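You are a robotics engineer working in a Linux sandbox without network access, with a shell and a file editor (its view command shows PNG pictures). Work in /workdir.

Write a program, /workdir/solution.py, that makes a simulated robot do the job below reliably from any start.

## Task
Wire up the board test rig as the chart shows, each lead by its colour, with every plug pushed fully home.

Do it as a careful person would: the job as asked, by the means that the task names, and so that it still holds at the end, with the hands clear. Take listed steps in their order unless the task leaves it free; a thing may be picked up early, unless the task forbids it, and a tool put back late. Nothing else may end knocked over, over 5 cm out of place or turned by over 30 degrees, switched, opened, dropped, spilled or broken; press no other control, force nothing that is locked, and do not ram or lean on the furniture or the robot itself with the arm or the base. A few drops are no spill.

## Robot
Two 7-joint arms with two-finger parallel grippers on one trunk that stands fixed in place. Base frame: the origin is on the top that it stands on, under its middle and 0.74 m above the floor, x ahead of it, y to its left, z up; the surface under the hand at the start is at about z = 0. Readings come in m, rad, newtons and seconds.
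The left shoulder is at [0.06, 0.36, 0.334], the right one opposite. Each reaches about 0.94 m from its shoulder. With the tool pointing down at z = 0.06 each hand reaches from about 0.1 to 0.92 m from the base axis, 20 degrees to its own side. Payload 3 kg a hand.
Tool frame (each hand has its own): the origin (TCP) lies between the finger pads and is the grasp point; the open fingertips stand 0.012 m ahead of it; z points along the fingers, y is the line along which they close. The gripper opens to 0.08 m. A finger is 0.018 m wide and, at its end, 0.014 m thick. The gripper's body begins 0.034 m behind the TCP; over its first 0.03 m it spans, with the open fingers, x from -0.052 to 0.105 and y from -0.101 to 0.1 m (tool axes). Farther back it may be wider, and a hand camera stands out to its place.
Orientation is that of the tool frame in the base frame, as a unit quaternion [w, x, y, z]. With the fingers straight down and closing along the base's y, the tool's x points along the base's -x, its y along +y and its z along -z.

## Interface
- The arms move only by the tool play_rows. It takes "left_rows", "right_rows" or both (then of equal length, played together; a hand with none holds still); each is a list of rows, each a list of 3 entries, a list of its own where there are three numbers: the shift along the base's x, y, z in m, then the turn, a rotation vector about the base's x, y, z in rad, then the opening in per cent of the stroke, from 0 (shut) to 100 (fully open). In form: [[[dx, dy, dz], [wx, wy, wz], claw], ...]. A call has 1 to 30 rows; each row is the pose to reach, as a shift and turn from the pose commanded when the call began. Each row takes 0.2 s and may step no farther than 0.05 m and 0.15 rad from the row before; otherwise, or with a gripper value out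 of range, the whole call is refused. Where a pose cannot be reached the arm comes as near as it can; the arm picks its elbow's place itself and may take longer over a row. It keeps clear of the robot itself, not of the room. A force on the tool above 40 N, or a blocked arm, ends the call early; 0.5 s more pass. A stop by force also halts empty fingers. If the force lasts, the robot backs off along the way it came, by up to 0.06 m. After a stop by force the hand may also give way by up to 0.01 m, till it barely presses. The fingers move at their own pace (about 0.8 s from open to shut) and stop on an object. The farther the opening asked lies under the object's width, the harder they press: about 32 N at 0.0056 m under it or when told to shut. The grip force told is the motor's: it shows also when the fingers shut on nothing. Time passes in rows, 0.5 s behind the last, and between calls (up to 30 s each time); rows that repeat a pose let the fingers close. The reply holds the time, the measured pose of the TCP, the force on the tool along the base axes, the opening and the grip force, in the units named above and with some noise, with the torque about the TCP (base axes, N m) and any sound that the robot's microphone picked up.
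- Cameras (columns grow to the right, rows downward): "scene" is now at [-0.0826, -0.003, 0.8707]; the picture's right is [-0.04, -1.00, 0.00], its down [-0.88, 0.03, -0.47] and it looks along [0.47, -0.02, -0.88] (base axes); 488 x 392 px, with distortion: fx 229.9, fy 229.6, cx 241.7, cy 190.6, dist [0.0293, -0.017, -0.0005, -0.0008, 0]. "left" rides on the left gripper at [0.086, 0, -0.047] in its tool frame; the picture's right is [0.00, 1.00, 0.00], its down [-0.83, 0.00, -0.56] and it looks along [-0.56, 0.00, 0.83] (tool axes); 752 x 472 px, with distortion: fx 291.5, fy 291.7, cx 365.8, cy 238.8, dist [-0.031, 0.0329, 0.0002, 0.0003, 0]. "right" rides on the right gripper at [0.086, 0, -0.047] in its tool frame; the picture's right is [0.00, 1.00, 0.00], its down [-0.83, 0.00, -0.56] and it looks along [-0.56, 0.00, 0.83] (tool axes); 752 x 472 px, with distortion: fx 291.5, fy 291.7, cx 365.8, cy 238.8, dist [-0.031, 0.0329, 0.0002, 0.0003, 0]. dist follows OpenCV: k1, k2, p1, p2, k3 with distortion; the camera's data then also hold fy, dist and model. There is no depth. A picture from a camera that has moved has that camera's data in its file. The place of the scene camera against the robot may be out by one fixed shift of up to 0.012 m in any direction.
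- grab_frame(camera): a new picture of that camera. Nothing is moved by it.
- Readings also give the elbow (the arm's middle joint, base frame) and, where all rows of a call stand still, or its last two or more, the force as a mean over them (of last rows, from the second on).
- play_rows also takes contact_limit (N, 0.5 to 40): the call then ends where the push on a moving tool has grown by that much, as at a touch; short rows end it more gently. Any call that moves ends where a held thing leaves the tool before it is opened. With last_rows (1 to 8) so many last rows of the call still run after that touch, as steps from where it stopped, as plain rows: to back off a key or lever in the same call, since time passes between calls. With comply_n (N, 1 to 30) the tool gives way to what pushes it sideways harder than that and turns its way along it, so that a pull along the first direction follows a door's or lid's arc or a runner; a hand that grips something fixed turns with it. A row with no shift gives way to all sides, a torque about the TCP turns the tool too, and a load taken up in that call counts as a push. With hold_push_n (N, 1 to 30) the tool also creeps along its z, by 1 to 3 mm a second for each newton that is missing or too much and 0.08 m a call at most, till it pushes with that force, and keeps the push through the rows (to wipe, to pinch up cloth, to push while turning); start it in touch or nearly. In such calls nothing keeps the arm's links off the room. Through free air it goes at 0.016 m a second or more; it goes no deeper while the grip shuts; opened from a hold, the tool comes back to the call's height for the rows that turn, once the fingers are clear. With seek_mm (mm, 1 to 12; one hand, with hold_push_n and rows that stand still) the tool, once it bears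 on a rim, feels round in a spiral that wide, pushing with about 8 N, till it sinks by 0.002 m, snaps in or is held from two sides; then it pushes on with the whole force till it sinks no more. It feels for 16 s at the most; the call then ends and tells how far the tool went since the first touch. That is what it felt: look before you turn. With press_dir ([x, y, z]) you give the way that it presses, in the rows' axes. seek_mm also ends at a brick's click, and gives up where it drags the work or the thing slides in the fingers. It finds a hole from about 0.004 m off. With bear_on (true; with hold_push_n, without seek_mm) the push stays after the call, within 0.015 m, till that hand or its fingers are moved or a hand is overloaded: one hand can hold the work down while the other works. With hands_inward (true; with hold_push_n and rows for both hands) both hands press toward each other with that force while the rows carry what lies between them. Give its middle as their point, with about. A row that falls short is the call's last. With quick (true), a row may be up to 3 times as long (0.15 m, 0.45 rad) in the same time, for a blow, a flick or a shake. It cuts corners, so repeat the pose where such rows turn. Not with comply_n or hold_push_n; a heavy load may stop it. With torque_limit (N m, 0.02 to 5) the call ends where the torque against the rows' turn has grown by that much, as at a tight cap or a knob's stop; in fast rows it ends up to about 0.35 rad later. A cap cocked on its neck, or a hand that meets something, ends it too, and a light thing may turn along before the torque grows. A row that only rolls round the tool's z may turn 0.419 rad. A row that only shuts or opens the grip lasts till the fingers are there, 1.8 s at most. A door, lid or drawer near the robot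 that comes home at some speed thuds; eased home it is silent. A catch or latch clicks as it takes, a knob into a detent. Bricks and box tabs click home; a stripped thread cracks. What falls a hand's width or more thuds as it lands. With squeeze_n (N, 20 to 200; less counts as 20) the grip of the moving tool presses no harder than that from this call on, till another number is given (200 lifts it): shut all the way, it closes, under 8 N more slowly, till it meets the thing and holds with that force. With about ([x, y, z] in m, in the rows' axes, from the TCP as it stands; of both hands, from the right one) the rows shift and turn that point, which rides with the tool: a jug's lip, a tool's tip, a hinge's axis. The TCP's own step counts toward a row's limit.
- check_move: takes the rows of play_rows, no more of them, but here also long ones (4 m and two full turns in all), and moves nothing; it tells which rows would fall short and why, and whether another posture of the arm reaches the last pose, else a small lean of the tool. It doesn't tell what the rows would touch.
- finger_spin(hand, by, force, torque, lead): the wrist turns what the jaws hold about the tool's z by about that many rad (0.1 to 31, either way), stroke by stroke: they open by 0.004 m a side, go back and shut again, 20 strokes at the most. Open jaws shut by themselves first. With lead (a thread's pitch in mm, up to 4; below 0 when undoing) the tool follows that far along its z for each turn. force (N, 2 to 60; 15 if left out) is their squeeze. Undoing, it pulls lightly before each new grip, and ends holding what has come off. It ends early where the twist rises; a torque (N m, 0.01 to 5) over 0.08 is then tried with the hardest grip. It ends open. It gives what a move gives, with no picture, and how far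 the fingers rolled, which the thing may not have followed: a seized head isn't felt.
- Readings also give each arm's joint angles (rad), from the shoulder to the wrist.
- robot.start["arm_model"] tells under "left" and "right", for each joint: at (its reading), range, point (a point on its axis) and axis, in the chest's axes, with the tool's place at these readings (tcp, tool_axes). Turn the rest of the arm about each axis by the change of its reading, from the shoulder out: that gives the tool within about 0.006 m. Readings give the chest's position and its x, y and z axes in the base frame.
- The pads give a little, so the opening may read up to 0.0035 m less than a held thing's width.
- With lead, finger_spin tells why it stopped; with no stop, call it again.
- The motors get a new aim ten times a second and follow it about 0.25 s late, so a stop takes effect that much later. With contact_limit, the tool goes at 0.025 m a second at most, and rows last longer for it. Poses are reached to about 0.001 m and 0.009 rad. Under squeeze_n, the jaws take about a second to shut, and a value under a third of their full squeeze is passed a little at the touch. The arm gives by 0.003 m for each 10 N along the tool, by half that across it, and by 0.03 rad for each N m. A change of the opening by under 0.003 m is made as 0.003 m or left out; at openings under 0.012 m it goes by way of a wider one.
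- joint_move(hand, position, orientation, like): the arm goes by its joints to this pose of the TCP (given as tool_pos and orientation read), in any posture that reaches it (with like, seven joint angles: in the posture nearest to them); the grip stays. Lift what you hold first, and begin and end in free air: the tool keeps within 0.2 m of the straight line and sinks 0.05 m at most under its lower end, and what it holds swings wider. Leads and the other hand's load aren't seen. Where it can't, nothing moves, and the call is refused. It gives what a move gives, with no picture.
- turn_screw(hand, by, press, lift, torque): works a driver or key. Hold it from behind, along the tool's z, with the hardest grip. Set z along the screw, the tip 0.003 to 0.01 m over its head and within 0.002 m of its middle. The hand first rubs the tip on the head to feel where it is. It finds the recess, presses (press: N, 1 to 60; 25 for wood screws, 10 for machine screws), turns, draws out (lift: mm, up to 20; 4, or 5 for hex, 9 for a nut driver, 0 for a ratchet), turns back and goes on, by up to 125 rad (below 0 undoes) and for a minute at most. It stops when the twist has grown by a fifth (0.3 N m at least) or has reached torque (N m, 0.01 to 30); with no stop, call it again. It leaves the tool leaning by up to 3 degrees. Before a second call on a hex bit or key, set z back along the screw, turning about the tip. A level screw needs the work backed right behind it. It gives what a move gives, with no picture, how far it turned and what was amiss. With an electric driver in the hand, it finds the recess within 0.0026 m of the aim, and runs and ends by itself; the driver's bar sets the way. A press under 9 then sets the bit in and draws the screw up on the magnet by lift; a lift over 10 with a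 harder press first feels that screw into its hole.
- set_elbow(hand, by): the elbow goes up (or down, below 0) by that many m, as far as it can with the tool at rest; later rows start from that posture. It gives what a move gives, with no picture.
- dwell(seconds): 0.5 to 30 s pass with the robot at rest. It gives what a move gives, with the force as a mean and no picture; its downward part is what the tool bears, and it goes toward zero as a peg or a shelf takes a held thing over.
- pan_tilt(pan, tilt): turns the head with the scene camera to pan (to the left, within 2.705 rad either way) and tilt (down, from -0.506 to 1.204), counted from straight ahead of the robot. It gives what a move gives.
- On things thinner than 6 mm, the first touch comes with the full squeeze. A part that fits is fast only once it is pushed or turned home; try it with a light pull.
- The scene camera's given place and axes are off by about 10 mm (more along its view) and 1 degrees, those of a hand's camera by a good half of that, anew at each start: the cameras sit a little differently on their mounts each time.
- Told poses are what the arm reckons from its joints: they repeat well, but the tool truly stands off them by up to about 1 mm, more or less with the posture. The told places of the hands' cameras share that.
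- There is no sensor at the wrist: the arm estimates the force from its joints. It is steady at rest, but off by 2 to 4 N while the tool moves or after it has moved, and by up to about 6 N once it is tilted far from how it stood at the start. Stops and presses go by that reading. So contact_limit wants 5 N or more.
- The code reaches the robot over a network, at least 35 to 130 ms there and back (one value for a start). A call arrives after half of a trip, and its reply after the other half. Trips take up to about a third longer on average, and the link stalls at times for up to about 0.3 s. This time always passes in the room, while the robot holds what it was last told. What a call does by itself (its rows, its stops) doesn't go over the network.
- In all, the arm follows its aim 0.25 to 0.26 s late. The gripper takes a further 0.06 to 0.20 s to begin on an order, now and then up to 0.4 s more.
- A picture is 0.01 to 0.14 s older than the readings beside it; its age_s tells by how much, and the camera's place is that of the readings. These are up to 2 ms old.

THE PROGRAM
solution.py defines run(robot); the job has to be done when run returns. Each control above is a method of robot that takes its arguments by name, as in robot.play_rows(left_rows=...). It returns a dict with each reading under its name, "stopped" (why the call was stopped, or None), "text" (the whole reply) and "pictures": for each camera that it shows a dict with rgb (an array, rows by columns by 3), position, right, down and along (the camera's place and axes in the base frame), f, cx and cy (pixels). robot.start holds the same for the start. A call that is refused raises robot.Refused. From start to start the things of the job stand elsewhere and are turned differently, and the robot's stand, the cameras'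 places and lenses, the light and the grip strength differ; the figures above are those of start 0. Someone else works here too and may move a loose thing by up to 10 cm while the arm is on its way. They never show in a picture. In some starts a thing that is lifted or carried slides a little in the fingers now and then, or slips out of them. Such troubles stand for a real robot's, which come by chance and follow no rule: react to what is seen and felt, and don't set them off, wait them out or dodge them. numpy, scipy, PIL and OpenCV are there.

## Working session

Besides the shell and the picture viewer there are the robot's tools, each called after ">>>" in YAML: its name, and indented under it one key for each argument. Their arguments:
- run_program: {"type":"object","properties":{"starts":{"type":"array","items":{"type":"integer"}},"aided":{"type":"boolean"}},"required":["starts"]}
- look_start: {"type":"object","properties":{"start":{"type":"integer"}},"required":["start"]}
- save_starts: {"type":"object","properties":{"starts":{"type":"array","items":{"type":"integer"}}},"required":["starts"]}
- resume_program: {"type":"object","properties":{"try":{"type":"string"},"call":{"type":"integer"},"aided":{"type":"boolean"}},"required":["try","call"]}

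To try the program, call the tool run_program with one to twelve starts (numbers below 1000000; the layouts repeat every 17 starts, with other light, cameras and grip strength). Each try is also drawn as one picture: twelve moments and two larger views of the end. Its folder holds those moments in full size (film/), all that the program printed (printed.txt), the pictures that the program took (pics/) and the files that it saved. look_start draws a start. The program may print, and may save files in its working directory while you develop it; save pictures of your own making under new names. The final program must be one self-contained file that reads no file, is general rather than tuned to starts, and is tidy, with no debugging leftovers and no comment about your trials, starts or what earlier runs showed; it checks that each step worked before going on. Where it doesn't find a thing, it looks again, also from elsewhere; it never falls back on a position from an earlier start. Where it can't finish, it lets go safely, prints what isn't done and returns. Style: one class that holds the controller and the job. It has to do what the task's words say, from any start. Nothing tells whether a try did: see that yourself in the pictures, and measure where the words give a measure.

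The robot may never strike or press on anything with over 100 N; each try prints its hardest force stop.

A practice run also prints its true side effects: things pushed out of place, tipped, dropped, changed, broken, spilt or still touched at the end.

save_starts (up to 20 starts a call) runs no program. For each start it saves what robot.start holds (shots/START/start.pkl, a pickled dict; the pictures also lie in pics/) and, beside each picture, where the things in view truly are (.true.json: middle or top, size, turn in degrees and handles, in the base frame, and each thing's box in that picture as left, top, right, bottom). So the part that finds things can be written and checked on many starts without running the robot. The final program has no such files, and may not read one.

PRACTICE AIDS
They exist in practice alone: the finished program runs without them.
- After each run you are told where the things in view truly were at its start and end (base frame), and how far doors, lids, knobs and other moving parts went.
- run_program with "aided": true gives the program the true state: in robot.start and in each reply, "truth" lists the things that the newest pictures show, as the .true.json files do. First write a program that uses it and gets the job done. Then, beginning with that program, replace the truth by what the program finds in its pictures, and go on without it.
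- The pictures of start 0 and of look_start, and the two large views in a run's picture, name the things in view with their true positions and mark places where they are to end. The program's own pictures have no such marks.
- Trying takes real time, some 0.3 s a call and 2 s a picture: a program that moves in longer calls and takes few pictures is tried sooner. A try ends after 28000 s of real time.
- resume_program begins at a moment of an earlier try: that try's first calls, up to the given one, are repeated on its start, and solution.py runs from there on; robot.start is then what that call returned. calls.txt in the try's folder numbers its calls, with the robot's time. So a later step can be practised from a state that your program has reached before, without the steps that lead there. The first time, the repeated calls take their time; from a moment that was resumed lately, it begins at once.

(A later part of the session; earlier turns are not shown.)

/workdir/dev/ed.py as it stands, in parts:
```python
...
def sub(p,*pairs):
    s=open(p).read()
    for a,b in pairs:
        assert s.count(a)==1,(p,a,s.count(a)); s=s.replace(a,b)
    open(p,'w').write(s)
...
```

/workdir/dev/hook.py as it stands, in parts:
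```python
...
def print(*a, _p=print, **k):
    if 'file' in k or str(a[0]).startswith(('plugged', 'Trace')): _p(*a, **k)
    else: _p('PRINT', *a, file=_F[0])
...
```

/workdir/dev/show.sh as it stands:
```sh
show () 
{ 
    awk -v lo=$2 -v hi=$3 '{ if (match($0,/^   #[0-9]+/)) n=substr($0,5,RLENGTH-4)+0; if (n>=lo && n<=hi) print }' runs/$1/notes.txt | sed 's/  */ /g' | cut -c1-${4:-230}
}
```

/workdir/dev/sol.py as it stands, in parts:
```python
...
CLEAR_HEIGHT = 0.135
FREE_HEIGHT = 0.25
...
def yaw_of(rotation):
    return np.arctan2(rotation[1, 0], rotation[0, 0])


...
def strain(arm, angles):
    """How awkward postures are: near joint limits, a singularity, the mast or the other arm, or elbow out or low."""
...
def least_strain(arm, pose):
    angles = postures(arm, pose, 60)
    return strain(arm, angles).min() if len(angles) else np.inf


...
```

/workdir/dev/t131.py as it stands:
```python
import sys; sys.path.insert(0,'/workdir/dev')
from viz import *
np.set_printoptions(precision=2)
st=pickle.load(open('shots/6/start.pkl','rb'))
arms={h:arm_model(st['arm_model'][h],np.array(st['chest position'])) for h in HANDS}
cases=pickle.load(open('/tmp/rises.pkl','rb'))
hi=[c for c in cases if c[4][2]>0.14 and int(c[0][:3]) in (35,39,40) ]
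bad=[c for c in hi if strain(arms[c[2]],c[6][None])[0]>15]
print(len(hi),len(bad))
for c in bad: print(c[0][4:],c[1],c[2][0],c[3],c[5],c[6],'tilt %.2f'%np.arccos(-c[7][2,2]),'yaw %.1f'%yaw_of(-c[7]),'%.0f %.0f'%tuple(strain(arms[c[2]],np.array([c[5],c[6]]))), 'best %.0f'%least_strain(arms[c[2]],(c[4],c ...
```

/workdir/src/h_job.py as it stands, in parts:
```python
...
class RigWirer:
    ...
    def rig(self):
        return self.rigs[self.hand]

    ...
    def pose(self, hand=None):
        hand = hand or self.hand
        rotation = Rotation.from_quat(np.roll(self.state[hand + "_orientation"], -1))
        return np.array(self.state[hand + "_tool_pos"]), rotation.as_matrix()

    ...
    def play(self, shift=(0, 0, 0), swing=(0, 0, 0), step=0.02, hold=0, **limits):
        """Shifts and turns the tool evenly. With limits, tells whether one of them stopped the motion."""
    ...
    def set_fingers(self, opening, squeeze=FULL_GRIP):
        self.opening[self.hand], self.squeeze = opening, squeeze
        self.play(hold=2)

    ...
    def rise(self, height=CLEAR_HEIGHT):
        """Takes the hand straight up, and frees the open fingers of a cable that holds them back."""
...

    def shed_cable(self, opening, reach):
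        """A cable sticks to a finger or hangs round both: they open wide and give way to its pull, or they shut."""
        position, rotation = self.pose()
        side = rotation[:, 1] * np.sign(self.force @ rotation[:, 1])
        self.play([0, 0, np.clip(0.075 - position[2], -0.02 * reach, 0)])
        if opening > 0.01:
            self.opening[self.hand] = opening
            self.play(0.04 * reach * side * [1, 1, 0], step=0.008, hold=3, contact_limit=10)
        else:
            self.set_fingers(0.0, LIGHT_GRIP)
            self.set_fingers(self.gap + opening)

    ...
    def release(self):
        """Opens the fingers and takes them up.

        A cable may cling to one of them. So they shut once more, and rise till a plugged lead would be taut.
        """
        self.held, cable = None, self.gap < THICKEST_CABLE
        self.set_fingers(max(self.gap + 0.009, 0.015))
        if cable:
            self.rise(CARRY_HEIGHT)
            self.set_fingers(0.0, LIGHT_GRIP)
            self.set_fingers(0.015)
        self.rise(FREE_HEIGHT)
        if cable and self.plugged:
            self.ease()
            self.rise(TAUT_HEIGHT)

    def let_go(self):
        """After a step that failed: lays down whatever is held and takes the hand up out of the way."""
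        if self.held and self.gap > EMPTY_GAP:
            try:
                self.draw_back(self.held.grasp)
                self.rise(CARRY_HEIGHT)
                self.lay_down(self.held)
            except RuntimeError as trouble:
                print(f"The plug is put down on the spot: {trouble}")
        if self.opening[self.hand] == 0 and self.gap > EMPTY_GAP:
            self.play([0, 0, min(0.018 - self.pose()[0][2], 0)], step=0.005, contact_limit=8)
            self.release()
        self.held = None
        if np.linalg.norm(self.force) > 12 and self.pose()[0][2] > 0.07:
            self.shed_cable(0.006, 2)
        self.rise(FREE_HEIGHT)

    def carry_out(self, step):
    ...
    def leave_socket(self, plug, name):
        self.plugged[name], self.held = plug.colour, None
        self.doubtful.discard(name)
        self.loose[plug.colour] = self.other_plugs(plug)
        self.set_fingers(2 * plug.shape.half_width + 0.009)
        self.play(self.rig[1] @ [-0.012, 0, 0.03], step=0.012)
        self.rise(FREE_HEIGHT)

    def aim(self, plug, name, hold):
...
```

```bash
cd /workdir; cat >> dev/t131.py <<'E'
print('--- triggers')
for c in hi:
    b=least_strain(arms[c[2]],(np.r_[c[4][:2],0.25],c[7]))
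    if b>5: print(c[0][4:],c[2][0],c[3],c[5][3:6],'tilt %.2f'%np.arccos(-c[7][2,2]),'yaw %.1f'%yaw_of(-c[7]),'end %.0f'%strain(arms[c[2]],c[6][None])[0], 'best %.0f'%b,'fwd %.0f'%least_strain(arms[c[2]],(np.r_[min(0.47,c[3][0]+0.12),c[4][1:]],c[7])))
E
python3 dev/t131.py | sed 's/  */ /g' | sed -n '/triggers/,$p'
```

```text
--- triggers
start100 l [0.35 0.11 0.1 ] [ 2.88 0.55 -0.13] tilt 0.40 yaw -0.0 end 14 best 7 fwd 0
start101 r [ 0.38 -0.41 0.02] [2.82 2.39 0.72] tilt 0.40 yaw 0.0 end 66 best 16 fwd 0
start86 l [0.38 0.42 0.02] [2.81 2.39 0.7 ] tilt 0.40 yaw 0.0 end 63 best 13 fwd 0
start86 l [0.36 0.37 0.09] [ 2.97 1.35 -0.08] tilt 0.20 yaw 0.0 end 14 best 8 fwd 0
start88 r [ 0.38 -0.37 0.02] [2.84 2.42 0.79] tilt 0.40 yaw 0.0 end 13 best 32 fwd 0
start88 r [ 0.37 -0.31 0.01] [2.81 2.06 0.73] tilt 0.20 yaw -0.0 end 9 best 6 fwd 0
start91 l [0.38 0.42 0.02] [2.82 2.38 0.79] tilt 0.40 yaw 0.0 end 70 best 13 fwd 0
start91 r [ 0.37 -0.36 0.01] [2.82 2.07 0.79] tilt 0.20 yaw 0.0 end 10 best 5 fwd 0
start91 r [ 0.37 -0.31 0.01] [2.79 2.05 0.64] tilt 0.20 yaw -0.0 end 7 best 6 fwd 0
start91 r [0.25 0.13 0.09] [2.38 0.28 0.33] tilt 0.40 yaw -0.0 end 14 best 5 fwd 0
start93 r [ 0.32 -0.42 0.1 ] [3.01 1.33 0.68] tilt 0.01 yaw -0.0 end 8 best 5 fwd 0
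start94 l [0.37 0.44 0.02] [2.85 2.39 0.8 ] tilt 0.41 yaw 0.0 end 82 best 18 fwd 0
start99 l [0.39 0.21 0.08] [2.74 2.24 0.31] tilt 0.50 yaw -0.0 end 7 best 7 fwd 1
start99 l [ 0.28 -0.24 0.09] [1.91 0.32 0.6 ] tilt 0.19 yaw 0.0 end 9 best 7 fwd 3
start99 r [ 0.3 -0.22 0.06] [ 2.7 2.83 -0.03] tilt 0.28 yaw 1.1 end 653 best 16 fwd 1
start99 r [ 0.39 -0.25 0.08] [2.77 2.06 0.26] tilt 0.37 yaw 0.0 end 7 best 6 fwd 0
start105 r [ 0.38 -0.37 0.02] [2.82 2.44 0.68] tilt 0.40 yaw 0.0 end 13 best 32 fwd 0
start105 r [ 0.38 -0.32 0.02] [2.81 2.42 0.68] tilt 0.40 yaw -0.0 end 13 best 24 fwd 0
start106 l [0.39 0.36 0.08] [2.89 2.25 0.54] tilt 0.45 yaw -0.0 end 43 best 33 fwd 1
start106 r [ 0.3 -0.24 0.1 ] [3.01 1.35 0.71] tilt 0.00 yaw -0.0 end 8 best 6 fwd 0
start106 l [0.39 0.29 0.08] [2.76 2.48 0.23] tilt 0.46 yaw 0.0 end 14 best 15 fwd 1
start108 l [0.38 0.42 0.02] [2.83 2.39 0.79] tilt 0.40 yaw -0.0 end 64 best 16 fwd 0
start108 r [ 0.37 -0.31 0.02] [2.78 2.05 0.62] tilt 0.20 yaw 0.0 end 7 best 5 fwd 0
start109 l [0.32 0.11 0.02] [2.67 1.75 0.48] tilt 0.20 yaw -0.0 end 14 best 6 fwd 1
start111 l [0.37 0.44 0.02] [2.84 2.37 0.8 ] tilt 0.40 yaw -0.0 end 80 best 12 fwd 0
start111 l [0.38 0.4 0.02] [2.72 2.34 0.33] tilt 0.40 yaw 0.7 end 28 best 17 fwd 0
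start111 l [0.36 0.23 0.02] [2.69 2.62 0.34] tilt 0.47 yaw -0.0 end 17 best 14 fwd 1
start111 l [0.37 0.24 0.02] [2.68 2.63 0.35] tilt 0.48 yaw -0.0 end 16 best 14 fwd 1
start111 l [0.38 0.25 0.1 ] [2.83 2.07 0.27] tilt 0.40 yaw 0.0 end 10 best 10 fwd 1
start111 l [0.37 0.24 0.02] [2.68 2.63 0.35] tilt 0.47 yaw 0.0 end 16 best 13 fwd 1
start111 l [0.36 0.21 0.03] [2.62 2.34 0.08] tilt 0.55 yaw 0.4 end 23 best 9 fwd 1
start112 r [ 0.4 -0.28 0.02] [2.64 2.42 0.29] tilt 0.50 yaw -0.4 end 16 best 7 fwd 1
start116 l [0.39 0.21 0.08] [2.73 2.31 0.29] tilt 0.53 yaw 0.0 end 31 best 8 fwd 1
start116 r [ 0.39 -0.25 0.08] [2.78 2.07 0.28] tilt 0.38 yaw -0.0 end 7 best 6 fwd 1
start118 r [ 0.38 -0.41 0.02] [2.81 2.39 0.72] tilt 0.40 yaw -0.0 end 65 best 17 fwd 0
start120 l [0.38 0.42 0.02] [2.81 2.4 0.69] tilt 0.40 yaw -0.0 end 66 best 15 fwd 0
start124 r [ 0.39 -0.25 0.09] [ 2.66 2.17 -0.14] tilt 0.52 yaw -0.5 end 16 best 7 fwd 1
start125 l [0.38 0.42 0.02] [2.83 2.39 0.79] tilt 0.40 yaw -0.0 end 62 best 16 fwd 0
start125 r [ 0.37 -0.36 0.01] [2.79 2.07 0.6 ] tilt 0.20 yaw 0.0 end 7 best 6 fwd 0
start125 r [ 0.37 -0.31 0.01] [2.79 2.05 0.62] tilt 0.20 yaw 0.0 end 8 best 6 fwd 0
start127 r [ 0.32 -0.42 0.09] [3.01 1.35 0.7 ] tilt 0.00 yaw 0.0 end 8 best 5 fwd 0
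start128 l [0.36 0.45 0.09] [2.96 2.05 0.59] tilt 0.40 yaw -0.0 end 91 best 65 fwd 0
start133 l [0.39 0.21 0.08] [2.74 2.21 0.31] tilt 0.49 yaw 0.0 end 6 best 8 fwd 1
start133 r [ 0.39 -0.25 0.08] [2.75 2.09 0.21] tilt 0.37 yaw 0.0 end 20 best 6 fwd 0
start134 r [ 0.37 -0.14 0.02] [ 2.85 0.09 -0.54] tilt 0.50 yaw 0.0 end 15 best 7 fwd 1
start135 r [ 0.38 -0.41 0.02] [2.81 2.4 0.71] tilt 0.40 yaw 0.0 end 63 best 19 fwd 0
```

```bash
cd /workdir; python3 - <<'E'
import sys; sys.path.insert(0,'/workdir/dev')
from ed import *
sub('h_job.py',
('''    def shed_cable(self, opening, reach):
''','''    def withdraw(self):
        """Takes the hand up clear of all leads, and forward to the rig's front if the arm has much more room there."""
        (x, y, z), rotation = self.pose()
        front = min((rig[0][0] for rig in self.rigs.values()), default=x)
        above, ahead = (least_strain(self.arm, (np.array([at, y, FREE_HEIGHT]), rotation)) for at in (x, front))
        if z < CLEAR_HEIGHT and above > ahead + 6:
            self.rise()
            self.play([front - x, 0, 0.035], step=0.006, contact_limit=10)
        self.rise(FREE_HEIGHT)

    def shed_cable(self, opening, reach):
'''),
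('''            self.set_fingers(0.015)
        self.rise(FREE_HEIGHT)
''','''            self.set_fingers(0.015)
        self.withdraw()
'''),
('''            self.shed_cable(0.006, 2)
        self.rise(FREE_HEIGHT)
''','''            self.shed_cable(0.006, 2)
        self.withdraw()
'''),
('''        self.play(self.rig[1] @ [-0.012, 0, 0.03], step=0.012)
        self.rise(FREE_HEIGHT)
''','''        self.play(self.rig[1] @ [-0.012, 0, 0.03], step=0.012)
        self.withdraw()
'''))
E
grep -n "FREE_HEIGHT" src/*.py; sh dev/mk.sh; awk 'length>120' src/*.py; python3 -c "
for s in range(180,260): 
    if s%17 in (9,6,11,4,14,7,15,16): print(s,s%17,end='; ')"
```

```text
src/a_head.py:64:FREE_HEIGHT = 0.25
src/h_job.py:147:        above, ahead = (least_strain(self.arm, (np.array([at, y, FREE_HEIGHT]), rotation)) for at in (x, front))
src/h_job.py:151:        self.rise(FREE_HEIGHT)
181 11; 184 14; 185 15; 186 16; 191 4; 193 6; 194 7; 196 9; 198 11; 201 14; 202 15; 203 16; 208 4; 210 6; 211 7; 213 9; 215 11; 218 14; 219 15; 220 16; 225 4; 227 6; 228 7; 230 9; 232 11; 235 14; 236 15; 237 16; 242 4; 244 6; 245 7; 247 9; 249 11; 252 14; 253 15; 254 16; 259 4; 
```

>>> run_program:
  starts: [196,213,230,193,210,181,191,184,194,185,186,188]

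```text
start 196: the program ran to its end; ended at 1364 s after 704 calls; force stops 0; side effects: none; picture: runs/044_start196/film.png
truly, at the start (base frame, m): black rig lead middle [0.303, 0.312, 0.005]; black test plug middle [0.404, 0.378, 0.006], turned -72.0 degrees; black test plug middle [0.421, 0.334, 0.006], turned -65.0 degrees; red rig lead middle [0.326, 0.29, 0.003]; red test plug middle [0.444, 0.262, 0.006], turned -113.0 degrees; red test plug middle [0.426, 0.224, 0.006], turned -111.0 degrees; green rig lead middle [0.24, 0.143, 0.003]; green test plug middle [0.36, 0.144, 0.006], turned -79.0 degrees; yellow rig lead middle [0.243, 0.013, 0.004]; yellow test plug middle [0.34, 0.086, 0.006], turned -62.0 degrees; yellow test plug middle [0.346, 0.063, 0.006], turned -55.0 degrees; white rig lead middle [0.261, -0.019, 0.003]; white test plug middle [0.38, -0.009, 0.005], turned -95.0 degrees; white test plug middle [0.371, -0.05, 0.005], turned -91.0 degrees; blue rig lead middle [0.309, -0.126, 0.003]; blue test plug middle [0.428, -0.141, 0.006], turned -107.0 degrees
truly, at the end (base frame, m): black rig lead middle [0.395, 0.231, 0.03]; black test plug middle [0.458, 0.339, 0.04], turned -89.0 degrees; black test plug middle [0.458, 0.118, 0.04], turned -89.0 degrees; red rig lead middle [0.373, 0.315, 0.022]; red test plug middle [0.458, 0.283, 0.04], turned -90.0 degrees; red test plug middle [0.457, 0.411, 0.04], turned -89.0 degrees; green rig lead middle [0.356, -0.019, 0.021]; yellow rig lead middle [0.35, 0.178, 0.015]; yellow test plug middle [0.458, 0.154, 0.04], turned -90.0 degrees; yellow test plug middle [0.458, 0.211, 0.04], turned -90.0 degrees; white rig lead middle [0.348, -0.074, 0.02]; white test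 plug middle [0.455, 0.009, 0.039], turned -89.0 degrees; white test plug middle [0.455, -0.157, 0.041], turned -90.0 degrees; blue rig lead middle [0.354, 0.016, 0.022]; blue test plug middle [0.457, -0.049, 0.04], turned -90.0 degrees
plugged 12 t 1364.4 calls 704

start 213: the program ran to its end; ended at 1622 s after 815 calls; force stops 0; side effects: none; picture: runs/044_start213/film.png
truly, at the start (base frame, m): black rig lead middle [0.303, 0.312, 0.005]; black test plug middle [0.404, 0.378, 0.006], turned -72.0 degrees; black test plug middle [0.421, 0.334, 0.006], turned -65.0 degrees; red rig lead middle [0.326, 0.29, 0.003]; red test plug middle [0.444, 0.262, 0.006], turned -113.0 degrees; red test plug middle [0.426, 0.224, 0.006], turned -111.0 degrees; green rig lead middle [0.24, 0.143, 0.003]; green test plug middle [0.352, 0.186, 0.006], turned -79.0 degrees; green test plug middle [0.36, 0.144, 0.006], turned -79.0 degrees; yellow rig lead middle [0.243, 0.013, 0.004]; yellow test plug middle [0.34, 0.086, 0.006], turned -61.0 degrees; yellow test plug middle [0.346, 0.064, 0.006], turned -55.0 degrees; white rig lead middle [0.261, -0.019, 0.003]; white test plug middle [0.38, -0.008, 0.005], turned -95.0 degrees; white test plug middle [0.371, -0.049, 0.005], turned -91.0 degrees; blue rig lead middle [0.309, -0.126, 0.003]
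truly, at the end (base frame, m): black rig lead middle [0.379, 0.234, 0.027]; black test plug middle [0.458, 0.118, 0.04], turned -174.0 degrees; black test plug middle [0.458, 0.339, 0.04], turned -90.0 degrees; red rig lead middle [0.369, 0.315, 0.022]; red test plug middle [0.457, 0.283, 0.04], turned -90.0 degrees; red test plug middle [0.457, 0.411, 0.04], turned -89.0 degrees; green rig lead middle [0.355, -0.019, 0.021]; green test plug middle [0.457, -0.085, 0.04], turned -90.0 degrees; green test plug middle [0.458, 0.046, 0.04], turned -90.0 degrees; yellow rig lead middle [0.348, 0.176, 0.02]; yellow test plug middle [0.458, 0.211, 0.04], turned 90.0 degrees; yellow test plug middle [0.458, 0.154, 0.04], turned 90.0 degrees; white rig lead middle [0.348, -0.074, 0.019]; white test plug middle [0.455, 0.01, 0.04], turned -89.0 degrees; white test plug middle [0.455, -0.157, 0.04], turned -91.0 degrees; blue rig lead middle [0.355, 0.015, 0.023]
plugged 12 t 1622.2 calls 815

start 230: the program ran to its end; ended at 1246 s after 655 calls; force stops 0; side effects: none; picture: runs/044_start230/film.png
truly, at the start (base frame, m): black rig lead middle [0.303, 0.312, 0.005]; black test plug middle [0.404, 0.378, 0.006], turned -72.0 degrees; black test plug middle [0.421, 0.334, 0.006], turned -65.0 degrees; red rig lead middle [0.326, 0.29, 0.003]; red test plug middle [0.444, 0.262, 0.006], turned -113.0 degrees; red test plug middle [0.426, 0.224, 0.006], turned -111.0 degrees; green rig lead middle [0.24, 0.143, 0.003]; green test plug middle [0.352, 0.186, 0.006], turned -79.0 degrees; green test plug middle [0.36, 0.144, 0.006], turned -79.0 degrees; yellow rig lead middle [0.243, 0.013, 0.004]; yellow test plug middle [0.34, 0.086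, 0.006], turned -61.0 degrees; yellow test plug middle [0.346, 0.064, 0.006], turned -55.0 degrees; white rig lead middle [0.261, -0.019, 0.003]; white test plug middle [0.38, -0.008, 0.005], turned -95.0 degrees; white test plug middle [0.371, -0.049, 0.005], turned -91.0 degrees; blue rig lead middle [0.309, -0.126, 0.003]
truly, at the end (base frame, m): black rig lead middle [0.391, 0.236, 0.032]; black test plug middle [0.458, 0.339, 0.04], turned -89.0 degrees; red rig lead middle [0.37, 0.319, 0.022]; red test plug middle [0.457, 0.283, 0.04], turned -90.0 degrees; red test plug middle [0.458, 0.411, 0.04], turned -90.0 degrees; green rig lead middle [0.356, -0.019, 0.021]; yellow rig lead middle [0.344, 0.169, 0.02]; yellow test plug middle [0.458, 0.154, 0.04], turned 90.0 degrees; yellow test plug middle [0.457, 0.211, 0.04], turned 90.0 degrees; white rig lead middle [0.348, -0.074, 0.019]; white test plug middle [0.454, 0.009, 0.04], turned -88.0 degrees; white test plug middle [0.455, -0.157, 0.04], turned -91.0 degrees; blue rig lead middle [0.356, 0.021, 0.027]; blue test plug middle [0.458, -0.049, 0.04], turned -90.0 degrees
plugged 12 t 1246.3 calls 655

start 193: the program ran to its end; ended at 1461 s after 695 calls; force stops 0; side effects: none; picture: runs/044_start193/film.png
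truly, at the start (base frame, m): black rig lead middle [0.25, 0.238, 0.003]; black test plug middle [0.346, 0.309, 0.006], turned -62.0 degrees; black test plug middle [0.364, 0.272, 0.006], turned -68.0 degrees; red rig lead middle [0.24, 0.177, 0.004]; red test plug middle [0.36, 0.179, 0.006], turned -98.0 degrees; red test plug middle [0.354, 0.138, 0.006], turned -99.0 degrees; green rig lead middle [0.26, 0.057, 0.003]; green test plug middle [0.372, 0.097, 0.006], turned -80.0 degrees; green test plug middle [0.379, 0.055, 0.006], turned -80.0 degrees; yellow rig lead middle [0.281, -0.091, 0.004]; yellow test plug middle [0.393, -0.044, 0.006], turned -81.0 degrees; yellow test plug middle [0.401, -0.085, 0.006], turned -77.0 degrees; white rig lead middle [0.27, -0.099, 0.004]; white test plug middle [0.379, -0.144, 0.005], turned -126.0 degrees; white test plug middle [0.355, -0.179, 0.005], turned -119.0 degrees; blue rig lead middle [0.312, -0.27, 0.003]
truly, at the end (base frame, m): black rig lead middle [0.383, 0.127, 0.03]; black test plug middle [0.457, 0.239, 0.04], turned -89.0 degrees; black test plug middle [0.457, 0.018, 0.04], turned -78.0 degrees; red rig lead middle [0.355, 0.246, 0.02]; red test plug middle [0.458, 0.183, 0.04], turned -90.0 degrees; red test plug middle [0.458, 0.311, 0.04], turned -90.0 degrees; green rig lead middle [0.361, -0.126, 0.025]; green test plug middle [0.458, -0.054, 0.04], turned -89.0 degrees; green test plug middle [0.458, -0.185, 0.04], turned -90.0 degrees; yellow rig lead middle [0.35, 0.062, 0.022]; yellow test plug middle [0.458, 0.111, 0.04], turned 91.0 degrees; yellow test plug middle [0.456, 0.054, 0.04], turned 90.0 degrees; white rig lead middle [0.348, -0.177, 0.018]; white test plug middle [0.455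, -0.091, 0.04], turned -88.0 degrees; white test plug middle [0.454, -0.257, 0.04], turned -92.0 degrees; blue rig lead middle [0.357, -0.083, 0.027]
plugged 12 t 1461.3 calls 695

start 210: the program ran to its end; ended at 1386 s after 691 calls; force stops 0; side effects: none; picture: runs/044_start210/film.png
truly, at the start (base frame, m): black rig lead middle [0.25, 0.238, 0.003]; black test plug middle [0.346, 0.309, 0.006], turned -62.0 degrees; black test plug middle [0.364, 0.272, 0.006], turned -68.0 degrees; red rig lead middle [0.24, 0.177, 0.004]; red test plug middle [0.36, 0.179, 0.006], turned -98.0 degrees; red test plug middle [0.354, 0.138, 0.006], turned -99.0 degrees; green rig lead middle [0.26, 0.057, 0.003]; green test plug middle [0.372, 0.097, 0.006], turned -80.0 degrees; green test plug middle [0.379, 0.055, 0.006], turned -80.0 degrees; yellow rig lead middle [0.281, -0.091, 0.004]; yellow test plug middle [0.393, -0.044, 0.006], turned -81.0 degrees; yellow test plug middle [0.401, -0.085, 0.006], turned -77.0 degrees; white rig lead middle [0.27, -0.099, 0.004]; white test plug middle [0.379, -0.144, 0.005], turned -126.0 degrees; white test plug middle [0.355, -0.179, 0.005], turned -119.0 degrees; blue rig lead middle [0.312, -0.27, 0.003]
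truly, at the end (base frame, m): black rig lead middle [0.383, 0.127, 0.03]; black test plug middle [0.458, 0.239, 0.04], turned -89.0 degrees; black test plug middle [0.457, 0.018, 0.04], turned 47.0 degrees; red rig lead middle [0.355, 0.245, 0.02]; red test plug middle [0.458, 0.183, 0.04], turned -90.0 degrees; red test plug middle [0.457, 0.311, 0.04], turned -90.0 degrees; green rig lead middle [0.363, -0.124, 0.024]; green test plug middle [0.457, -0.054, 0.04], turned -89.0 degrees; green test plug middle [0.458, -0.185, 0.04], turned -90.0 degrees; yellow rig lead middle [0.346, 0.084, 0.022]; yellow test plug middle [0.457, 0.111, 0.04], turned 38.0 degrees; yellow test plug middle [0.458, 0.054, 0.04], turned 90.0 degrees; white rig lead middle [0.363, -0.173, 0.02]; white test plug middle [0.455, -0.256, 0.041], turned -93.0 degrees; white test plug middle [0.454, -0.091, 0.04], turned -87.0 degrees; blue rig lead middle [0.356, -0.081, 0.027]
plugged 12 t 1386.2 calls 691

start 181: the program ran to its end; ended at 1143 s after 611 calls; force stops 0; side effects: none; picture: runs/044_start181/film.png
truly, at the start (base frame, m): black rig lead middle [0.255, 0.273, 0.003]; black test plug middle [0.367, 0.316, 0.006], turned -79.0 degrees; black test plug middle [0.375, 0.274, 0.006], turned -79.0 degrees; red rig lead middle [0.267, 0.149, 0.003]; red test plug middle [0.377, 0.199, 0.006], turned -75.0 degrees; red test plug middle [0.387, 0.159, 0.006], turned -75.0 degrees; green rig lead middle [0.287, 0.015, 0.003]; green test plug middle [0.393, 0.071, 0.006], turned -72.0 degrees; green test plug middle [0.406, 0.031, 0.006], turned -72.0 degrees; yellow rig lead middle [0.312, -0.099, 0.005]; yellow test plug middle [0.411, -0.031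, 0.006], turned -68.0 degrees; yellow test plug middle [0.428, -0.069, 0.006], turned -68.0 degrees; white rig lead middle [0.312, -0.145, 0.003]; white test plug middle [0.427, -0.176, 0.005], turned -113.0 degrees; white test plug middle [0.405, -0.212, 0.005], turned -111.0 degrees; blue rig lead middle [0.254, -0.263, 0.003]
truly, at the end (base frame, m): black rig lead middle [0.356, 0.13, 0.02]; black test plug middle [0.458, 0.239, 0.04], turned -90.0 degrees; black test plug middle [0.458, 0.018, 0.04], turned -90.0 degrees; red rig lead middle [0.354, 0.245, 0.02]; red test plug middle [0.457, 0.183, 0.04], turned -90.0 degrees; red test plug middle [0.457, 0.311, 0.04], turned -90.0 degrees; green rig lead middle [0.356, -0.12, 0.022]; green test plug middle [0.458, -0.185, 0.04], turned -90.0 degrees; yellow rig lead middle [0.367, 0.122, 0.021]; yellow test plug middle [0.458, 0.111, 0.04], turned -90.0 degrees; yellow test plug middle [0.457, 0.054, 0.04], turned 83.0 degrees; white rig lead middle [0.348, -0.169, 0.025]; white test plug middle [0.454, -0.091, 0.04], turned -87.0 degrees; white test plug middle [0.454, -0.256, 0.04], turned -94.0 degrees; blue rig lead middle [0.353, -0.086, 0.024]; blue test plug middle [0.458, -0.149, 0.04], turned -90.0 degrees
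plugged 12 t 1143.0 calls 611

start 191: the program ran to its end; ended at 1515 s after 783 calls; force stops 0; side effects: none; picture: runs/044_start191/film.png
truly, at the start (base frame, m): black rig lead middle [0.249, 0.271, 0.003]; red rig lead middle [0.161, 0.125, 0.003]; red test plug middle [0.277, 0.158, 0.006], turned -84.0 degrees; red test plug middle [0.281, 0.116, 0.006], turned -84.0 degrees; green rig lead middle [0.245, 0.064, 0.003]; yellow rig lead middle [0.255, -0.012, 0.002]; white rig lead middle [0.18, -0.08, 0.002]; white test plug middle [0.293, -0.049, 0.005], turned -85.0 degrees; white test plug middle [0.297, -0.091, 0.005], turned -85.0 degrees; blue rig lead middle [0.286, -0.261, 0.003]; blue test plug middle [0.396, -0.214, 0.006], turned -57.0 degrees
truly, at the end (base frame, m): black rig lead middle [0.306, 0.182, 0.033]; black test plug middle [0.406, 0.068, 0.04], turned -90.0 degrees; red rig lead middle [0.304, 0.296, 0.021]; green rig lead middle [0.306, -0.068, 0.021]; green test plug middle [0.408, -0.135, 0.04], turned -90.0 degrees; green test plug middle [0.407, -0.004, 0.04], turned -90.0 degrees; yellow rig lead middle [0.294, 0.137, 0.018]; yellow test plug middle [0.407, 0.104, 0.04], turned -90.0 degrees; white rig lead middle [0.298, -0.118, 0.021]; white test plug middle [0.405, -0.041, 0.04], turned -88.0 degrees; white test plug middle [0.405, -0.206, 0.04], turned -92.0 degrees; blue rig lead middle [0.307, -0.044, 0.027]; blue test plug middle [0.408, 0.032, 0.04], turned 90.0 degrees; blue test plug middle [0.407, -0.099, 0.04], turned 90.0 degrees
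plugged 12 t 1515.4 calls 783

start 184: the program ran to its end; ended at 1498 s after 757 calls; force stops 0; side effects: none; picture: runs/044_start184/film.png
truly, at the start (base frame, m): black rig lead middle [0.176, 0.088, 0.003]; black test plug middle [0.262, 0.172, 0.006], turned -57.0 degrees; black test plug middle [0.286, 0.137, 0.006], turned -56.0 degrees; red rig lead middle [0.265, 0.017, 0.004]; green rig lead middle [0.199, 0.016, 0.005]; yellow rig lead middle [0.248, -0.074, 0.003]; yellow test plug middle [0.362, -0.112, 0.006], turned -118.0 degrees; yellow test plug middle [0.343, -0.149, 0.006], turned -119.0 degrees; white rig lead middle [0.216, -0.19, 0.002]; white test plug middle [0.333, -0.203, 0.005], turned -106.0 degrees; white test plug middle [0.321, -0.243, 0.005], turned -106.0 degrees; blue rig lead middle [0.248, -0.311, 0.003]; blue test plug middle [0.368, -0.315, 0.006], turned -102.0 degrees; blue test plug middle [0.359, -0.356, 0.006], turned -102.0 degrees
truly, at the end (base frame, m): black rig lead middle [0.34, 0.039, 0.026]; black test plug middle [0.408, 0.139, 0.04], turned -90.0 degrees; red rig lead middle [0.305, 0.166, 0.02]; red test plug middle [0.407, 0.083, 0.04], turned -90.0 degrees; red test plug middle [0.407, 0.211, 0.04], turned -90.0 degrees; green rig lead middle [0.298, -0.231, 0.021]; yellow rig lead middle [0.297, -0.025, 0.019]; yellow test plug middle [0.408, 0.011, 0.04], turned -90.0 degrees; white rig lead middle [0.298, -0.272, 0.019]; white test plug middle [0.404, -0.19, 0.04], turned -89.0 degrees; white test plug middle [0.405, -0.357, 0.04], turned -91.0 degrees; blue rig lead middle [0.31, -0.173, 0.027]
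plugged 12 t 1497.7 calls 757

start 194: the program ran to its end; ended at 1479 s after 736 calls; force stops 0; side effects: none; picture: runs/044_start194/film.png
truly, at the start (base frame, m): black rig lead middle [0.26, 0.248, 0.003]; black test plug middle [0.362, 0.311, 0.006], turned -68.0 degrees; black test plug middle [0.377, 0.272, 0.006], turned -68.0 degrees; red rig lead middle [0.325, 0.109, 0.003]; red test plug middle [0.429, 0.164, 0.006], turned -74.0 degrees; red test plug middle [0.445, 0.129, 0.006], turned -76.0 degrees; green rig lead middle [0.236, 0.075, 0.003]; green test plug middle [0.34, 0.013, 0.006], turned -110.0 degrees; yellow rig lead middle [0.281, -0.106, 0.003]; yellow test plug middle [0.38, -0.037, 0.006], turned -63.0 degrees; yellow test plug middle [0.396, -0.076, 0.006], turned -70.0 degrees; white rig lead middle [0.25, -0.171, 0.003]; white test plug middle [0.355, -0.141, 0.005], turned -85.0 degrees; white test plug middle [0.374, -0.175, 0.005], turned -85.0 degrees; blue rig lead middle [0.294, -0.288, 0.003]
truly, at the end (base frame, m): black rig lead middle [0.385, 0.129, 0.029]; black test plug middle [0.457, 0.239, 0.04], turned -89.0 degrees; red rig lead middle [0.345, 0.259, 0.026]; red test plug middle [0.457, 0.183, 0.04], turned 89.0 degrees; red test plug middle [0.458, 0.311, 0.04], turned 90.0 degrees; green rig lead middle [0.368, -0.087, 0.035]; yellow rig lead middle [0.365, 0.043, 0.021]; yellow test plug middle [0.458, 0.111, 0.04], turned 16.0 degrees; white rig lead middle [0.348, -0.173, 0.02]; blue rig lead middle [0.357, -0.08, 0.04]
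plugged 12 t 1478.9 calls 736

start 185: the program ran to its end; ended at 1503 s after 738 calls; force stops 0; side effects: none; picture: runs/044_start185/film.png
truly, at the start (base frame, m): black rig lead middle [0.288, 0.26, 0.003]; black test plug middle [0.408, 0.268, 0.006], turned -96.0 degrees; black test plug middle [0.403, 0.226, 0.006], turned -96.0 degrees; red rig lead middle [0.188, 0.113, 0.003]; red test plug middle [0.309, 0.143, 0.006], turned -87.0 degrees; green rig lead middle [0.316, 0.106, 0.003]; green test plug middle [0.424, 0.159, 0.006], turned -74.0 degrees; green test plug middle [0.435, 0.118, 0.006], turned -75.0 degrees; yellow rig lead middle [0.255, -0.071, 0.003]; yellow test plug middle [0.364, -0.021, 0.006], turned -76.0 degrees; yellow test plug middle [0.375, -0.061, 0.006], turned -76.0 degrees; white rig lead middle [0.327, -0.109, 0.003]; white test plug middle [0.441, -0.142, 0.005], turned -116.0 degrees; white test plug middle [0.421, -0.179, 0.005], turned -116.0 degrees; blue rig lead middle [0.266, -0.331, 0.003]; blue test plug middle [0.374, -0.279, 0.006], turned -74.0 degrees
truly, at the end (base frame, m): black rig lead middle [0.385, 0.127, 0.029]; black test plug middle [0.457, 0.239, 0.04], turned -89.0 degrees; red rig lead middle [0.357, 0.248, 0.018]; red test plug middle [0.457, 0.183, 0.04], turned -90.0 degrees; red test plug middle [0.457, 0.311, 0.04], turned -90.0 degrees; green rig lead middle [0.359, -0.122, 0.019]; yellow rig lead middle [0.384, 0.078, 0.053]; yellow test plug middle [0.458, 0.111, 0.04], turned -106.0 degrees; white rig lead middle [0.35, -0.162, 0.019]; white test plug middle [0.454, -0.091, 0.04], turned -88.0 degrees; white test plug middle [0.455, -0.257, 0.04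], turned -90.0 degrees; blue rig lead middle [0.357, -0.078, 0.028]
plugged 12 t 1503.2 calls 738

start 186: the program ran to its end; ended at 1184 s after 614 calls; force stops 0; side effects: none; picture: runs/044_start186/film.png
truly, at the start (base frame, m): black rig lead middle [0.24, 0.087, 0.003]; black test plug middle [0.322, 0.173, 0.006], turned -54.0 degrees; black test plug middle [0.347, 0.14, 0.006], turned -54.0 degrees; red rig lead middle [0.268, 0.0, 0.003]; red test plug middle [0.361, 0.076, 0.006], turned -61.0 degrees; red test plug middle [0.382, 0.04, 0.006], turned -61.0 degrees; green rig lead middle [0.257, -0.081, 0.003]; green test plug middle [0.354, -0.011, 0.006], turned -64.0 degrees; green test plug middle [0.372, -0.049, 0.006], turned -64.0 degrees; yellow rig lead middle [0.321, -0.162, 0.003]; yellow test plug middle [0.431, -0.114, 0.006], turned -76.0 degrees; yellow test plug middle [0.441, -0.155, 0.006], turned -76.0 degrees; white rig lead middle [0.263, -0.238, 0.002]; white test plug middle [0.38, -0.247, 0.005], turned -104.0 degrees; white test plug middle [0.369, -0.287, 0.005], turned -104.0 degrees; blue rig lead middle [0.321, -0.332, 0.003]
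truly, at the end (base frame, m): black rig lead middle [0.384, 0.028, 0.028]; black test plug middle [0.457, 0.139, 0.04], turned -89.0 degrees; black test plug middle [0.457, -0.082, 0.04], turned 166.0 degrees; red rig lead middle [0.354, 0.145, 0.021]; red test plug middle [0.458, 0.083, 0.04], turned -90.0 degrees; red test plug middle [0.458, 0.211, 0.04], turned -90.0 degrees; green rig lead middle [0.356, -0.218, 0.021]; green test plug middle [0.457, -0.285, 0.04], turned -90.0 degrees; green test plug middle [0.458, -0.154, 0.04], turned -90.0 degrees; yellow rig lead middle [0.35, -0.03, 0.017]; yellow test plug middle [0.457, -0.046, 0.04], turned -90.0 degrees; yellow test plug middle [0.458, 0.011, 0.04], turned -90.0 degrees; white rig lead middle [0.348, -0.273, 0.019]; white test plug middle [0.455, -0.19, 0.04], turned -90.0 degrees; white test plug middle [0.455, -0.357, 0.04], turned -91.0 degrees; blue rig lead middle [0.357, -0.178, 0.028]
plugged 12 t 1184.4 calls 614

start 188: the program ran to its end; ended at 1178 s after 613 calls; force stops 0; side effects: none; picture: runs/044_start188/film.png
truly, at the start (base frame, m): black rig lead middle [0.225, 0.242, 0.003]; black test plug middle [0.332, 0.295, 0.006], turned -74.0 degrees; black test plug middle [0.344, 0.255, 0.006], turned -74.0 degrees; red rig lead middle [0.21, 0.069, 0.003]; red test plug middle [0.326, 0.1, 0.006], turned -85.0 degrees; red test plug middle [0.33, 0.058, 0.006], turned -85.0 degrees; green rig lead middle [0.316, 0.014, 0.003]; green test plug middle [0.421, 0.07, 0.006], turned -72.0 degrees; green test plug middle [0.434, 0.03, 0.006], turned -72.0 degrees; yellow rig lead middle [0.317, -0.115, 0.005]; yellow test plug middle [0.41, -0.041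, 0.006], turned -65.0 degrees; yellow test plug middle [0.432, -0.075, 0.006], turned -61.0 degrees; white rig lead middle [0.319, -0.128, 0.003]; white test plug middle [0.439, -0.127, 0.005], turned -105.0 degrees; white test plug middle [0.425, -0.169, 0.005], turned -91.0 degrees; blue rig lead middle [0.234, -0.248, 0.003]
truly, at the end (base frame, m): black rig lead middle [0.385, 0.127, 0.029]; black test plug middle [0.458, 0.239, 0.04], turned -90.0 degrees; black test plug middle [0.457, 0.018, 0.04], turned 1.0 degrees; red rig lead middle [0.354, 0.246, 0.021]; red test plug middle [0.458, 0.183, 0.04], turned -90.0 degrees; red test plug middle [0.457, 0.311, 0.04], turned -90.0 degrees; green rig lead middle [0.359, -0.118, 0.025]; green test plug middle [0.457, -0.054, 0.04], turned -89.0 degrees; green test plug middle [0.457, -0.185, 0.04], turned -90.0 degrees; yellow rig lead middle [0.347, 0.092, 0.02]; yellow test plug middle [0.458, 0.054, 0.04], turned -90.0 degrees; yellow test plug middle [0.457, 0.111, 0.04], turned -95.0 degrees; white rig lead middle [0.348, -0.178, 0.02]; white test plug middle [0.455, -0.091, 0.04], turned -88.0 degrees; white test plug middle [0.455, -0.257, 0.04], turned -91.0 degrees; blue rig lead middle [0.355, -0.073, 0.029]
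plugged 12 t 1178.2 calls 613
```

```bash
cd /workdir; cp -r src dev/src_v12; for r in runs/044*; do echo "== $r"; grep -E '^(PRINT|> start_over|> reseat|> shed)' $r/notes.txt | cut -c1-150; grep -E 'thud|pop|REFUSED|blocked' $r/notes.txt | cut -c1-170 | head -8; done; cat dev/mont.py | head -30
```

```text
== runs/044_start181
PRINT Trouble: something lies under the hand
== runs/044_start184
PRINT Trouble: the lead is caught or has left the fingers
PRINT The plug is put down on the spot: the lead is caught or has left the fingers
> shed_cable (0.070, 1)
   #529 REFUSED joint_move it found no way there; nothing moved [268.4 103.2 249.7] [ 2.8  1.3 -1.7  2.3  1.1  1.1  0.5]
== runs/044_start185
== runs/044_start186
== runs/044_start188
PRINT Trouble: stopped in row 2 (left hand): the arm was blocked (forearm on the robot's body); the commanded pose is now the measured one
   #213 play_ l t414 [ -1.7   0.5 -29.3] -> [323.8  58.4  35.7] F [0.8 0.8 0.3] g21.0 q   STOP stopped in row 2 (left hand): the arm was blocked (forearm on the robot's b
!! approach RuntimeError("stopped in row 2 (left hand): the arm was blocked (forearm on the robot's body); the commanded pose is now the measured one")
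!! carry_out RuntimeError("stopped in row 2 (left hand): the arm was blocked (forearm on the robot's body); the commanded pose is now the measured one")
PRINT Trouble: stopped in row 2 (left hand): the arm was blocked (forearm on the robot's body); the commanded pose is now the measured one
   #280 REFUSED joint_move it found no way there; nothing moved [ 270.  -124.6  393.3] [ 2.6  0.9 -1.9  2.   0.9  1.6 -1.1]
   #282 REFUSED joint_move it found no way there; nothing moved [ 270.  -124.6  467.8] [ 2.5  0.9 -2.   1.8  0.8  1.8 -1.4]
== runs/044_start191
   #3 REFUSED joint_move it found no way there; nothing moved [494.6 288.1 584.9] [ 2.   0.8 -2.4  1.9  0.6  1.7 -0.3]
== runs/044_start193
PRINT Trouble: something lies under the hand
PRINT Trouble: something lies under the hand
   #290 play_ l t648 [ 0.   0.  82.7] -> [ 343.7 -113.2   94.4] F [ 0.1 -1.3  0.3] g2.6 q [ 1.2  0.4 -0.1  2.2  0.1  0.5 -0.3] thud STOP stopped in row 14 (left hand): th
== runs/044_start194
== runs/044_start196
PRINT Trouble: the plug does not snap home
> reseat (black, jig BAT-)
== runs/044_start210
PRINT Trouble: the plug is not between the fingers
PRINT Trouble: the plug is not between the fingers
== runs/044_start213
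PRINT Trouble: the plug does not snap home
> reseat (yellow, jig BAT+)
PRINT Trouble: the plug does not snap home
> reseat (black, jig BAT-)
== runs/044_start230
import sys
from PIL import Image, ImageDraw
def mont(files, out, cols=2, scale=1.0, rot=True, crop=None):
    ims=[]
    for f in files:
        im=Image.open(f).convert('RGB')
        if crop: im=im.crop(crop)
        if rot and 'scene' not in f and 'film' not in f: im=im.rotate(180)
        im=im.resize((int(im.width*scale),int(im.height*scale)),Image.LANCZOS)
        ImageDraw.Draw(im).text((4,4),f.split('/')[-1],fill=(255,0,255)); ims.append(im)
    w=max(i.width for i in ims);h=max(i.height for i in ims)
    W=Image.new('RGB',(w*cols,h*((len(ims)+cols-1)//cols)))
    for k,i in enumerate(ims): W.paste(i,((k%cols)*w,(k//cols)*h))
    W.save(out)
if __name__=='__main__':
    mont(sys.argv[3:], '/tmp/m.png', int(sys.argv[1]), float(sys.argv[2]))
```

```bash
cd /workdir; . dev/show.sh; ls runs/044_start185/film | head -20; show 044_start188 206 222 220; show 044_start193 283 296 260
```

```text
00_0s.png
01_51s.png
02_87s.png
03_149s.png
04_247s.png
05_344s.png
06_535s.png
07_697s.png
08_859s.png
09_1059s.png
10_1241s.png
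11_1503s.png
 #206 joint l t405 -> [461.4 229.8 449.2] F [ 0.5 -0.7 0.9] g15.0 q [ 2.2 1. -2.3 2.3 0.8 1.5 -0.4] 
 #207 joint l t406 -> [420.2 199.9 350. ] F [1. 0.5 0.7] g15.0 q [ 2.4 1. -2.2 2.5 0.8 1.4 -0.2] 
> carry_out (PLUG l <red [331.9 55.4 7.7] yaw -19 c1.96> >supply + <at [-21. 0.] yaw 0.0 tilt 0.50 b0 l81 h0> land None cost 0.9)
> approach (<red [331.9 55.4 7.7] yaw -19 c1.96>, <at [-21. 0.] yaw 0.0 tilt 0.50 b0 l81 h0>)
 #208 joint l t408 -> [379.4 139.6 258.1] F [1.5 0.3 1.5] g15.0 q [ 2.7 1. -2. 2.7 1. 1. -0.2] 
 #209 joint l t410 -> [339.1 77.4 165.8] F [2.1 0.9 1.6] g15.0 q [ 2.8 0.8 -1.6 2.8 1.5 0.4 -0.4] 
 #210 joint l t411 -> [325.1 57.6 135.1] F [1.8 0.2 0.2] g15.0 q [ 2.2 0.4 -1. 2.6 2.2 -0.1 -1.2] 
 #211 play_ l t413 [ 0.2 0.1 -70.1] -> [325.9 57.8 64.6] F [1.1 0.6 1.2] g21.0 q 
 #212 PIC
= fit [345.2 50.8 7.7] e[ -0.1 -0.1 -19.1] -> [344. 51.2 7.1] e[ 3.5 -0.6 -19.8] 50/62
 #213 play_ l t414 [ -1.7 0.5 -29.3] -> [323.8 58.4 35.7] F [0.8 0.8 0.3] g21.0 q STOP stopped in row 2 (left hand): the arm was blocked (forearm on the robot's body); the commanded pose is now the measured one 
!! approach RuntimeError("stopped in row 2 (left hand): the arm was blocked (forearm on the robot's body); the commanded pose is now the measured one")
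!! carry_out RuntimeError("stopped in row 2 (left hand): the arm was blocked (forearm on the robot's body); the commanded pose is now the measured one")
PRINT Trouble: stopped in row 2 (left hand): the arm was blocked (forearm on the robot's body); the commanded pose is now the measured one
> let_go ()
 #214 play_ l t423 [ 0. 0. 214.3] -> [323.7 58.9 249.3] F [ 1.2 0.4 -1.9] g21.0 q [ 1.7 -0.1 -0.5 2.5 2.3 -0.6 -1.6] 
> locate (red)
 #215 joint l t426 -> [334.1 58.1 235.4] F [-0.8 1.1 0.4] g21.0 q [ 2.8 -0.1 -1.7 2.3 2.6 -0.6 -1.9] 
 #216 joint l t429 -> [344.6 58.5 221.5] F [ 1.9 -0.9 0.4] g21.0 q [ 2.8 1. -1.8 2.7 1.2 0.9 -0.2] 
 #217 joint l t431 -> [397.3 55.1 150.3] F [-2.2 -0.4 2.2] g21.0 q [ 2. 0.8 -1.4 2.3 1. 1.4 -0. ] 
 #218 PIC
= look_down <red [331.7 55.5 7.6] yaw -19 c1.97> <green [420.4 69.3 6.5] yaw 19 c1.96> <green [433.6 29.2 5.8] yaw 18 c1.95> <yellow [383. -38.6 4.4] yaw 44 c1.96> <yellow [396.3 -69.3 4.4] yaw 24 c1.92>
= locate <red [331.7 55.5 7.6] yaw -19 c1.97> <green [420.4 69.3 6.5] yaw 19 c1.96> <green [433.6 29.2 5.8] yaw 18 c1.95> <yellow [383. -38.6 4.4] yaw 44 c1.96> <yellow [396.3 -69.3 4.4] yaw 24 c1.92>
> carry_out (PLUG l <red [331.7 55.5 7.6] yaw -19 c1.97> >supply + <at [-21. 0.] yaw 0.0 tilt 0.50 b0 l83 h0> land None cost -0.1)
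> approach (<red [331.7 55.5 7.6] yaw -19 c1.97>, <at [-21. 0.] yaw 0.0 tilt 0.50 b0 l83 h0>)
 #219 joint l t435 -> [355.9 56.2 142. ] F [1.3 0.1 0. ] g21.0 q [ 2.5 0.6 -1.5 2.6 1.1 0.6 -0.1] 
 #220 joint l t436 -> [335.5 57.1 137.7] F [ 2.2 -0.6 0.1] g21.0 q [ 2.6 0.6 -1.4 2.7 1.4 0.3 -0.3] 
 #221 joint l t438 -> [325.6 57.7 134.9] F [2.5 0.6 1.2] g21.0 q [ 2.2 0.3 -1. 2.6 2.1 -0.1 -1.2] 
 #222 play_ l t440 [ -0.5 0.1 -69.9] -> [324.5 58.2 65.1] F [1. 0.6 1.5] g21.0 q 
 #283 joint l t630 -> [ 428. -134.8 150.1] F [-0.2 -1.1 1.2] g34.2 q [ 1.2 0.6 -0.4 1.7 0.5 1.2 0.6] 
 #284 PIC
= look_down <green [370.3 96.9 5.2] yaw 9 c1.94> <green [377.4 55.4 5.3] yaw 9 c1.83> <white [ 376.1 -137.3 5.3] yaw -84 c1.80> <white [ 349.2 -133.1 4.3] yaw -74 c1.65> <blue [ 380.7 -362. 5.4] yaw -19 c1.96> <blue [ 380.9 -313.7 5.6] yaw -6 c1.96>
= locate <green [370.3 96.9 5.2] yaw 9 c1.94> <green [377.4 55.4 5.3] yaw 9 c1.83> <white [ 376.1 -137.3 5.3] yaw -84 c1.80> <white [ 349.2 -133.1 4.3] yaw -74 c1.65> <blue [ 380.7 -362. 5.4] yaw -19 c1.96> <blue [ 380.9 -313.7 5.6] yaw -6 c1.96>
= laying_pose (0.618, [ 350.2 -179.3 14.9] e[180. 22.9 180. ])
= laying_pose (0.601, [360.1 -91.1 14. ] e[180. 0. 180.])
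= laying_pose (0.725, [ 350.2 -179.3 14.9] e[180. 22.9 180. ])
= laying_pose (0.649, [360.1 -91.1 14. ] e[180. 0. 180.])
> carry_out (FETCH l <white [ 349.2 -133.1 4.3] yaw -74 c1.65> >-91 <at [-34. 0.] yaw -0.0 tilt 0.00 b0 l0 h0> land None cost -1.8)
> approach (<white [ 349.2 -133.1 4.3] yaw -74 c1.65>, <at [-34. 0.] yaw -0.0 tilt 0.00 b0 l0 h0>)
 #285 joint l t636 -> [ 343. -114.1 134.6] F [ 1.3 -0.4 0. ] g34.2 q [ 1.2 0.3 -0.2 2.2 0.1 0.6 -0.3] 
 #286 play_ l t638 [ 0.6 0.2 -76.3] -> [ 344.1 -113.5 58.6] F [0.3 0.2 0.7] g16.2 q 
 #287 play_ l t639 [ -0.5 -0.4 -26.1] -> [ 344. -114.4 33.1] F [-0.7 -0.8 1.3] g16.2 q 
= approach [ 343.6 -113.9 12.3] e[180. 0. 106.1]
 #288 play_ l t642 [ -0.4 0.5 -20.8] -> [ 343.3 -113.7 12.3] F [-0.2 -0.4 2. ] g16.2 q 
 #289 play_ l t644 [0. 0. 0.] -> [ 343.2 -113.8 12.3] F [-0.6 -0. 3.5] g15.4 q 
 #290 play_ l t648 [ 0. 0. 82.7] -> [ 343.7 -113.2 94.4] F [ 0.1 -1.3 0.3] g2.6 q [ 1.2 0.4 -0.1 2.2 0.1 0.5 -0.3] thud STOP stopped in row 14 (left hand): the held thing left the tool; the commanded pose is now the measured one 
> lay_down (FETCH l <white [ 349.2 -133.1 4.3] yaw -74 c1.65> >-91 <at [-34. 0.] yaw -0.0 tilt 0.00 b0 l0 h0> land None cost -1.8)
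= laying_pose (0.601, [360.1 -91.1 14. ] e[180. 0. 180.])
 #291 play_ l t650 [8.1 4.9 0.1] -> [ 351.4 -108.8 94.2] F [-0.4 0.1 0.4] g0.0 q [ 1.2 0.4 -0.2 2.2 0.2 0.5 -0.1] 
 #292 play_ l t651 [8.5 5.4 0.5] -> [ 360.1 -103.3 95.3] F [-0.1 -1. 0.7] g0.0 q [ 1.3 0.4 -0.2 2.2 0.2 0.5 0.1] 
 #293 play_ l t652 [ 7.9 4.8 -0.5] -> [368.2 -98.6 94.9] F [-1.1 -0.7 0.4] g0.0 q [ 1.3 0.4 -0.3 2.2 0.2 0.5 0.4] 
 #294 play_ l t653 [7.9 5. 0. ] -> [375.7 -93.4 94.7] F [ 0.7 -0.9 0.4] g0.0 q [ 1.3 0.4 -0.3 2.2 0.3 0.5 0.6] 
 #295 play_ l t654 [4.4 2.3 0.3] -> [380.8 -90.6 95.1] F [-0.4 -0.4 0.1] g0.0 q [ 1.4 0.4 -0.4 2.2 0.3 0.6 0.7] 
 #296 play_ l t656 [ -0.7 -0.5 -41.1] -> [379.8 -91.4 53.6] F [-0.4 -1.6 1.1] g0.0 q 
```

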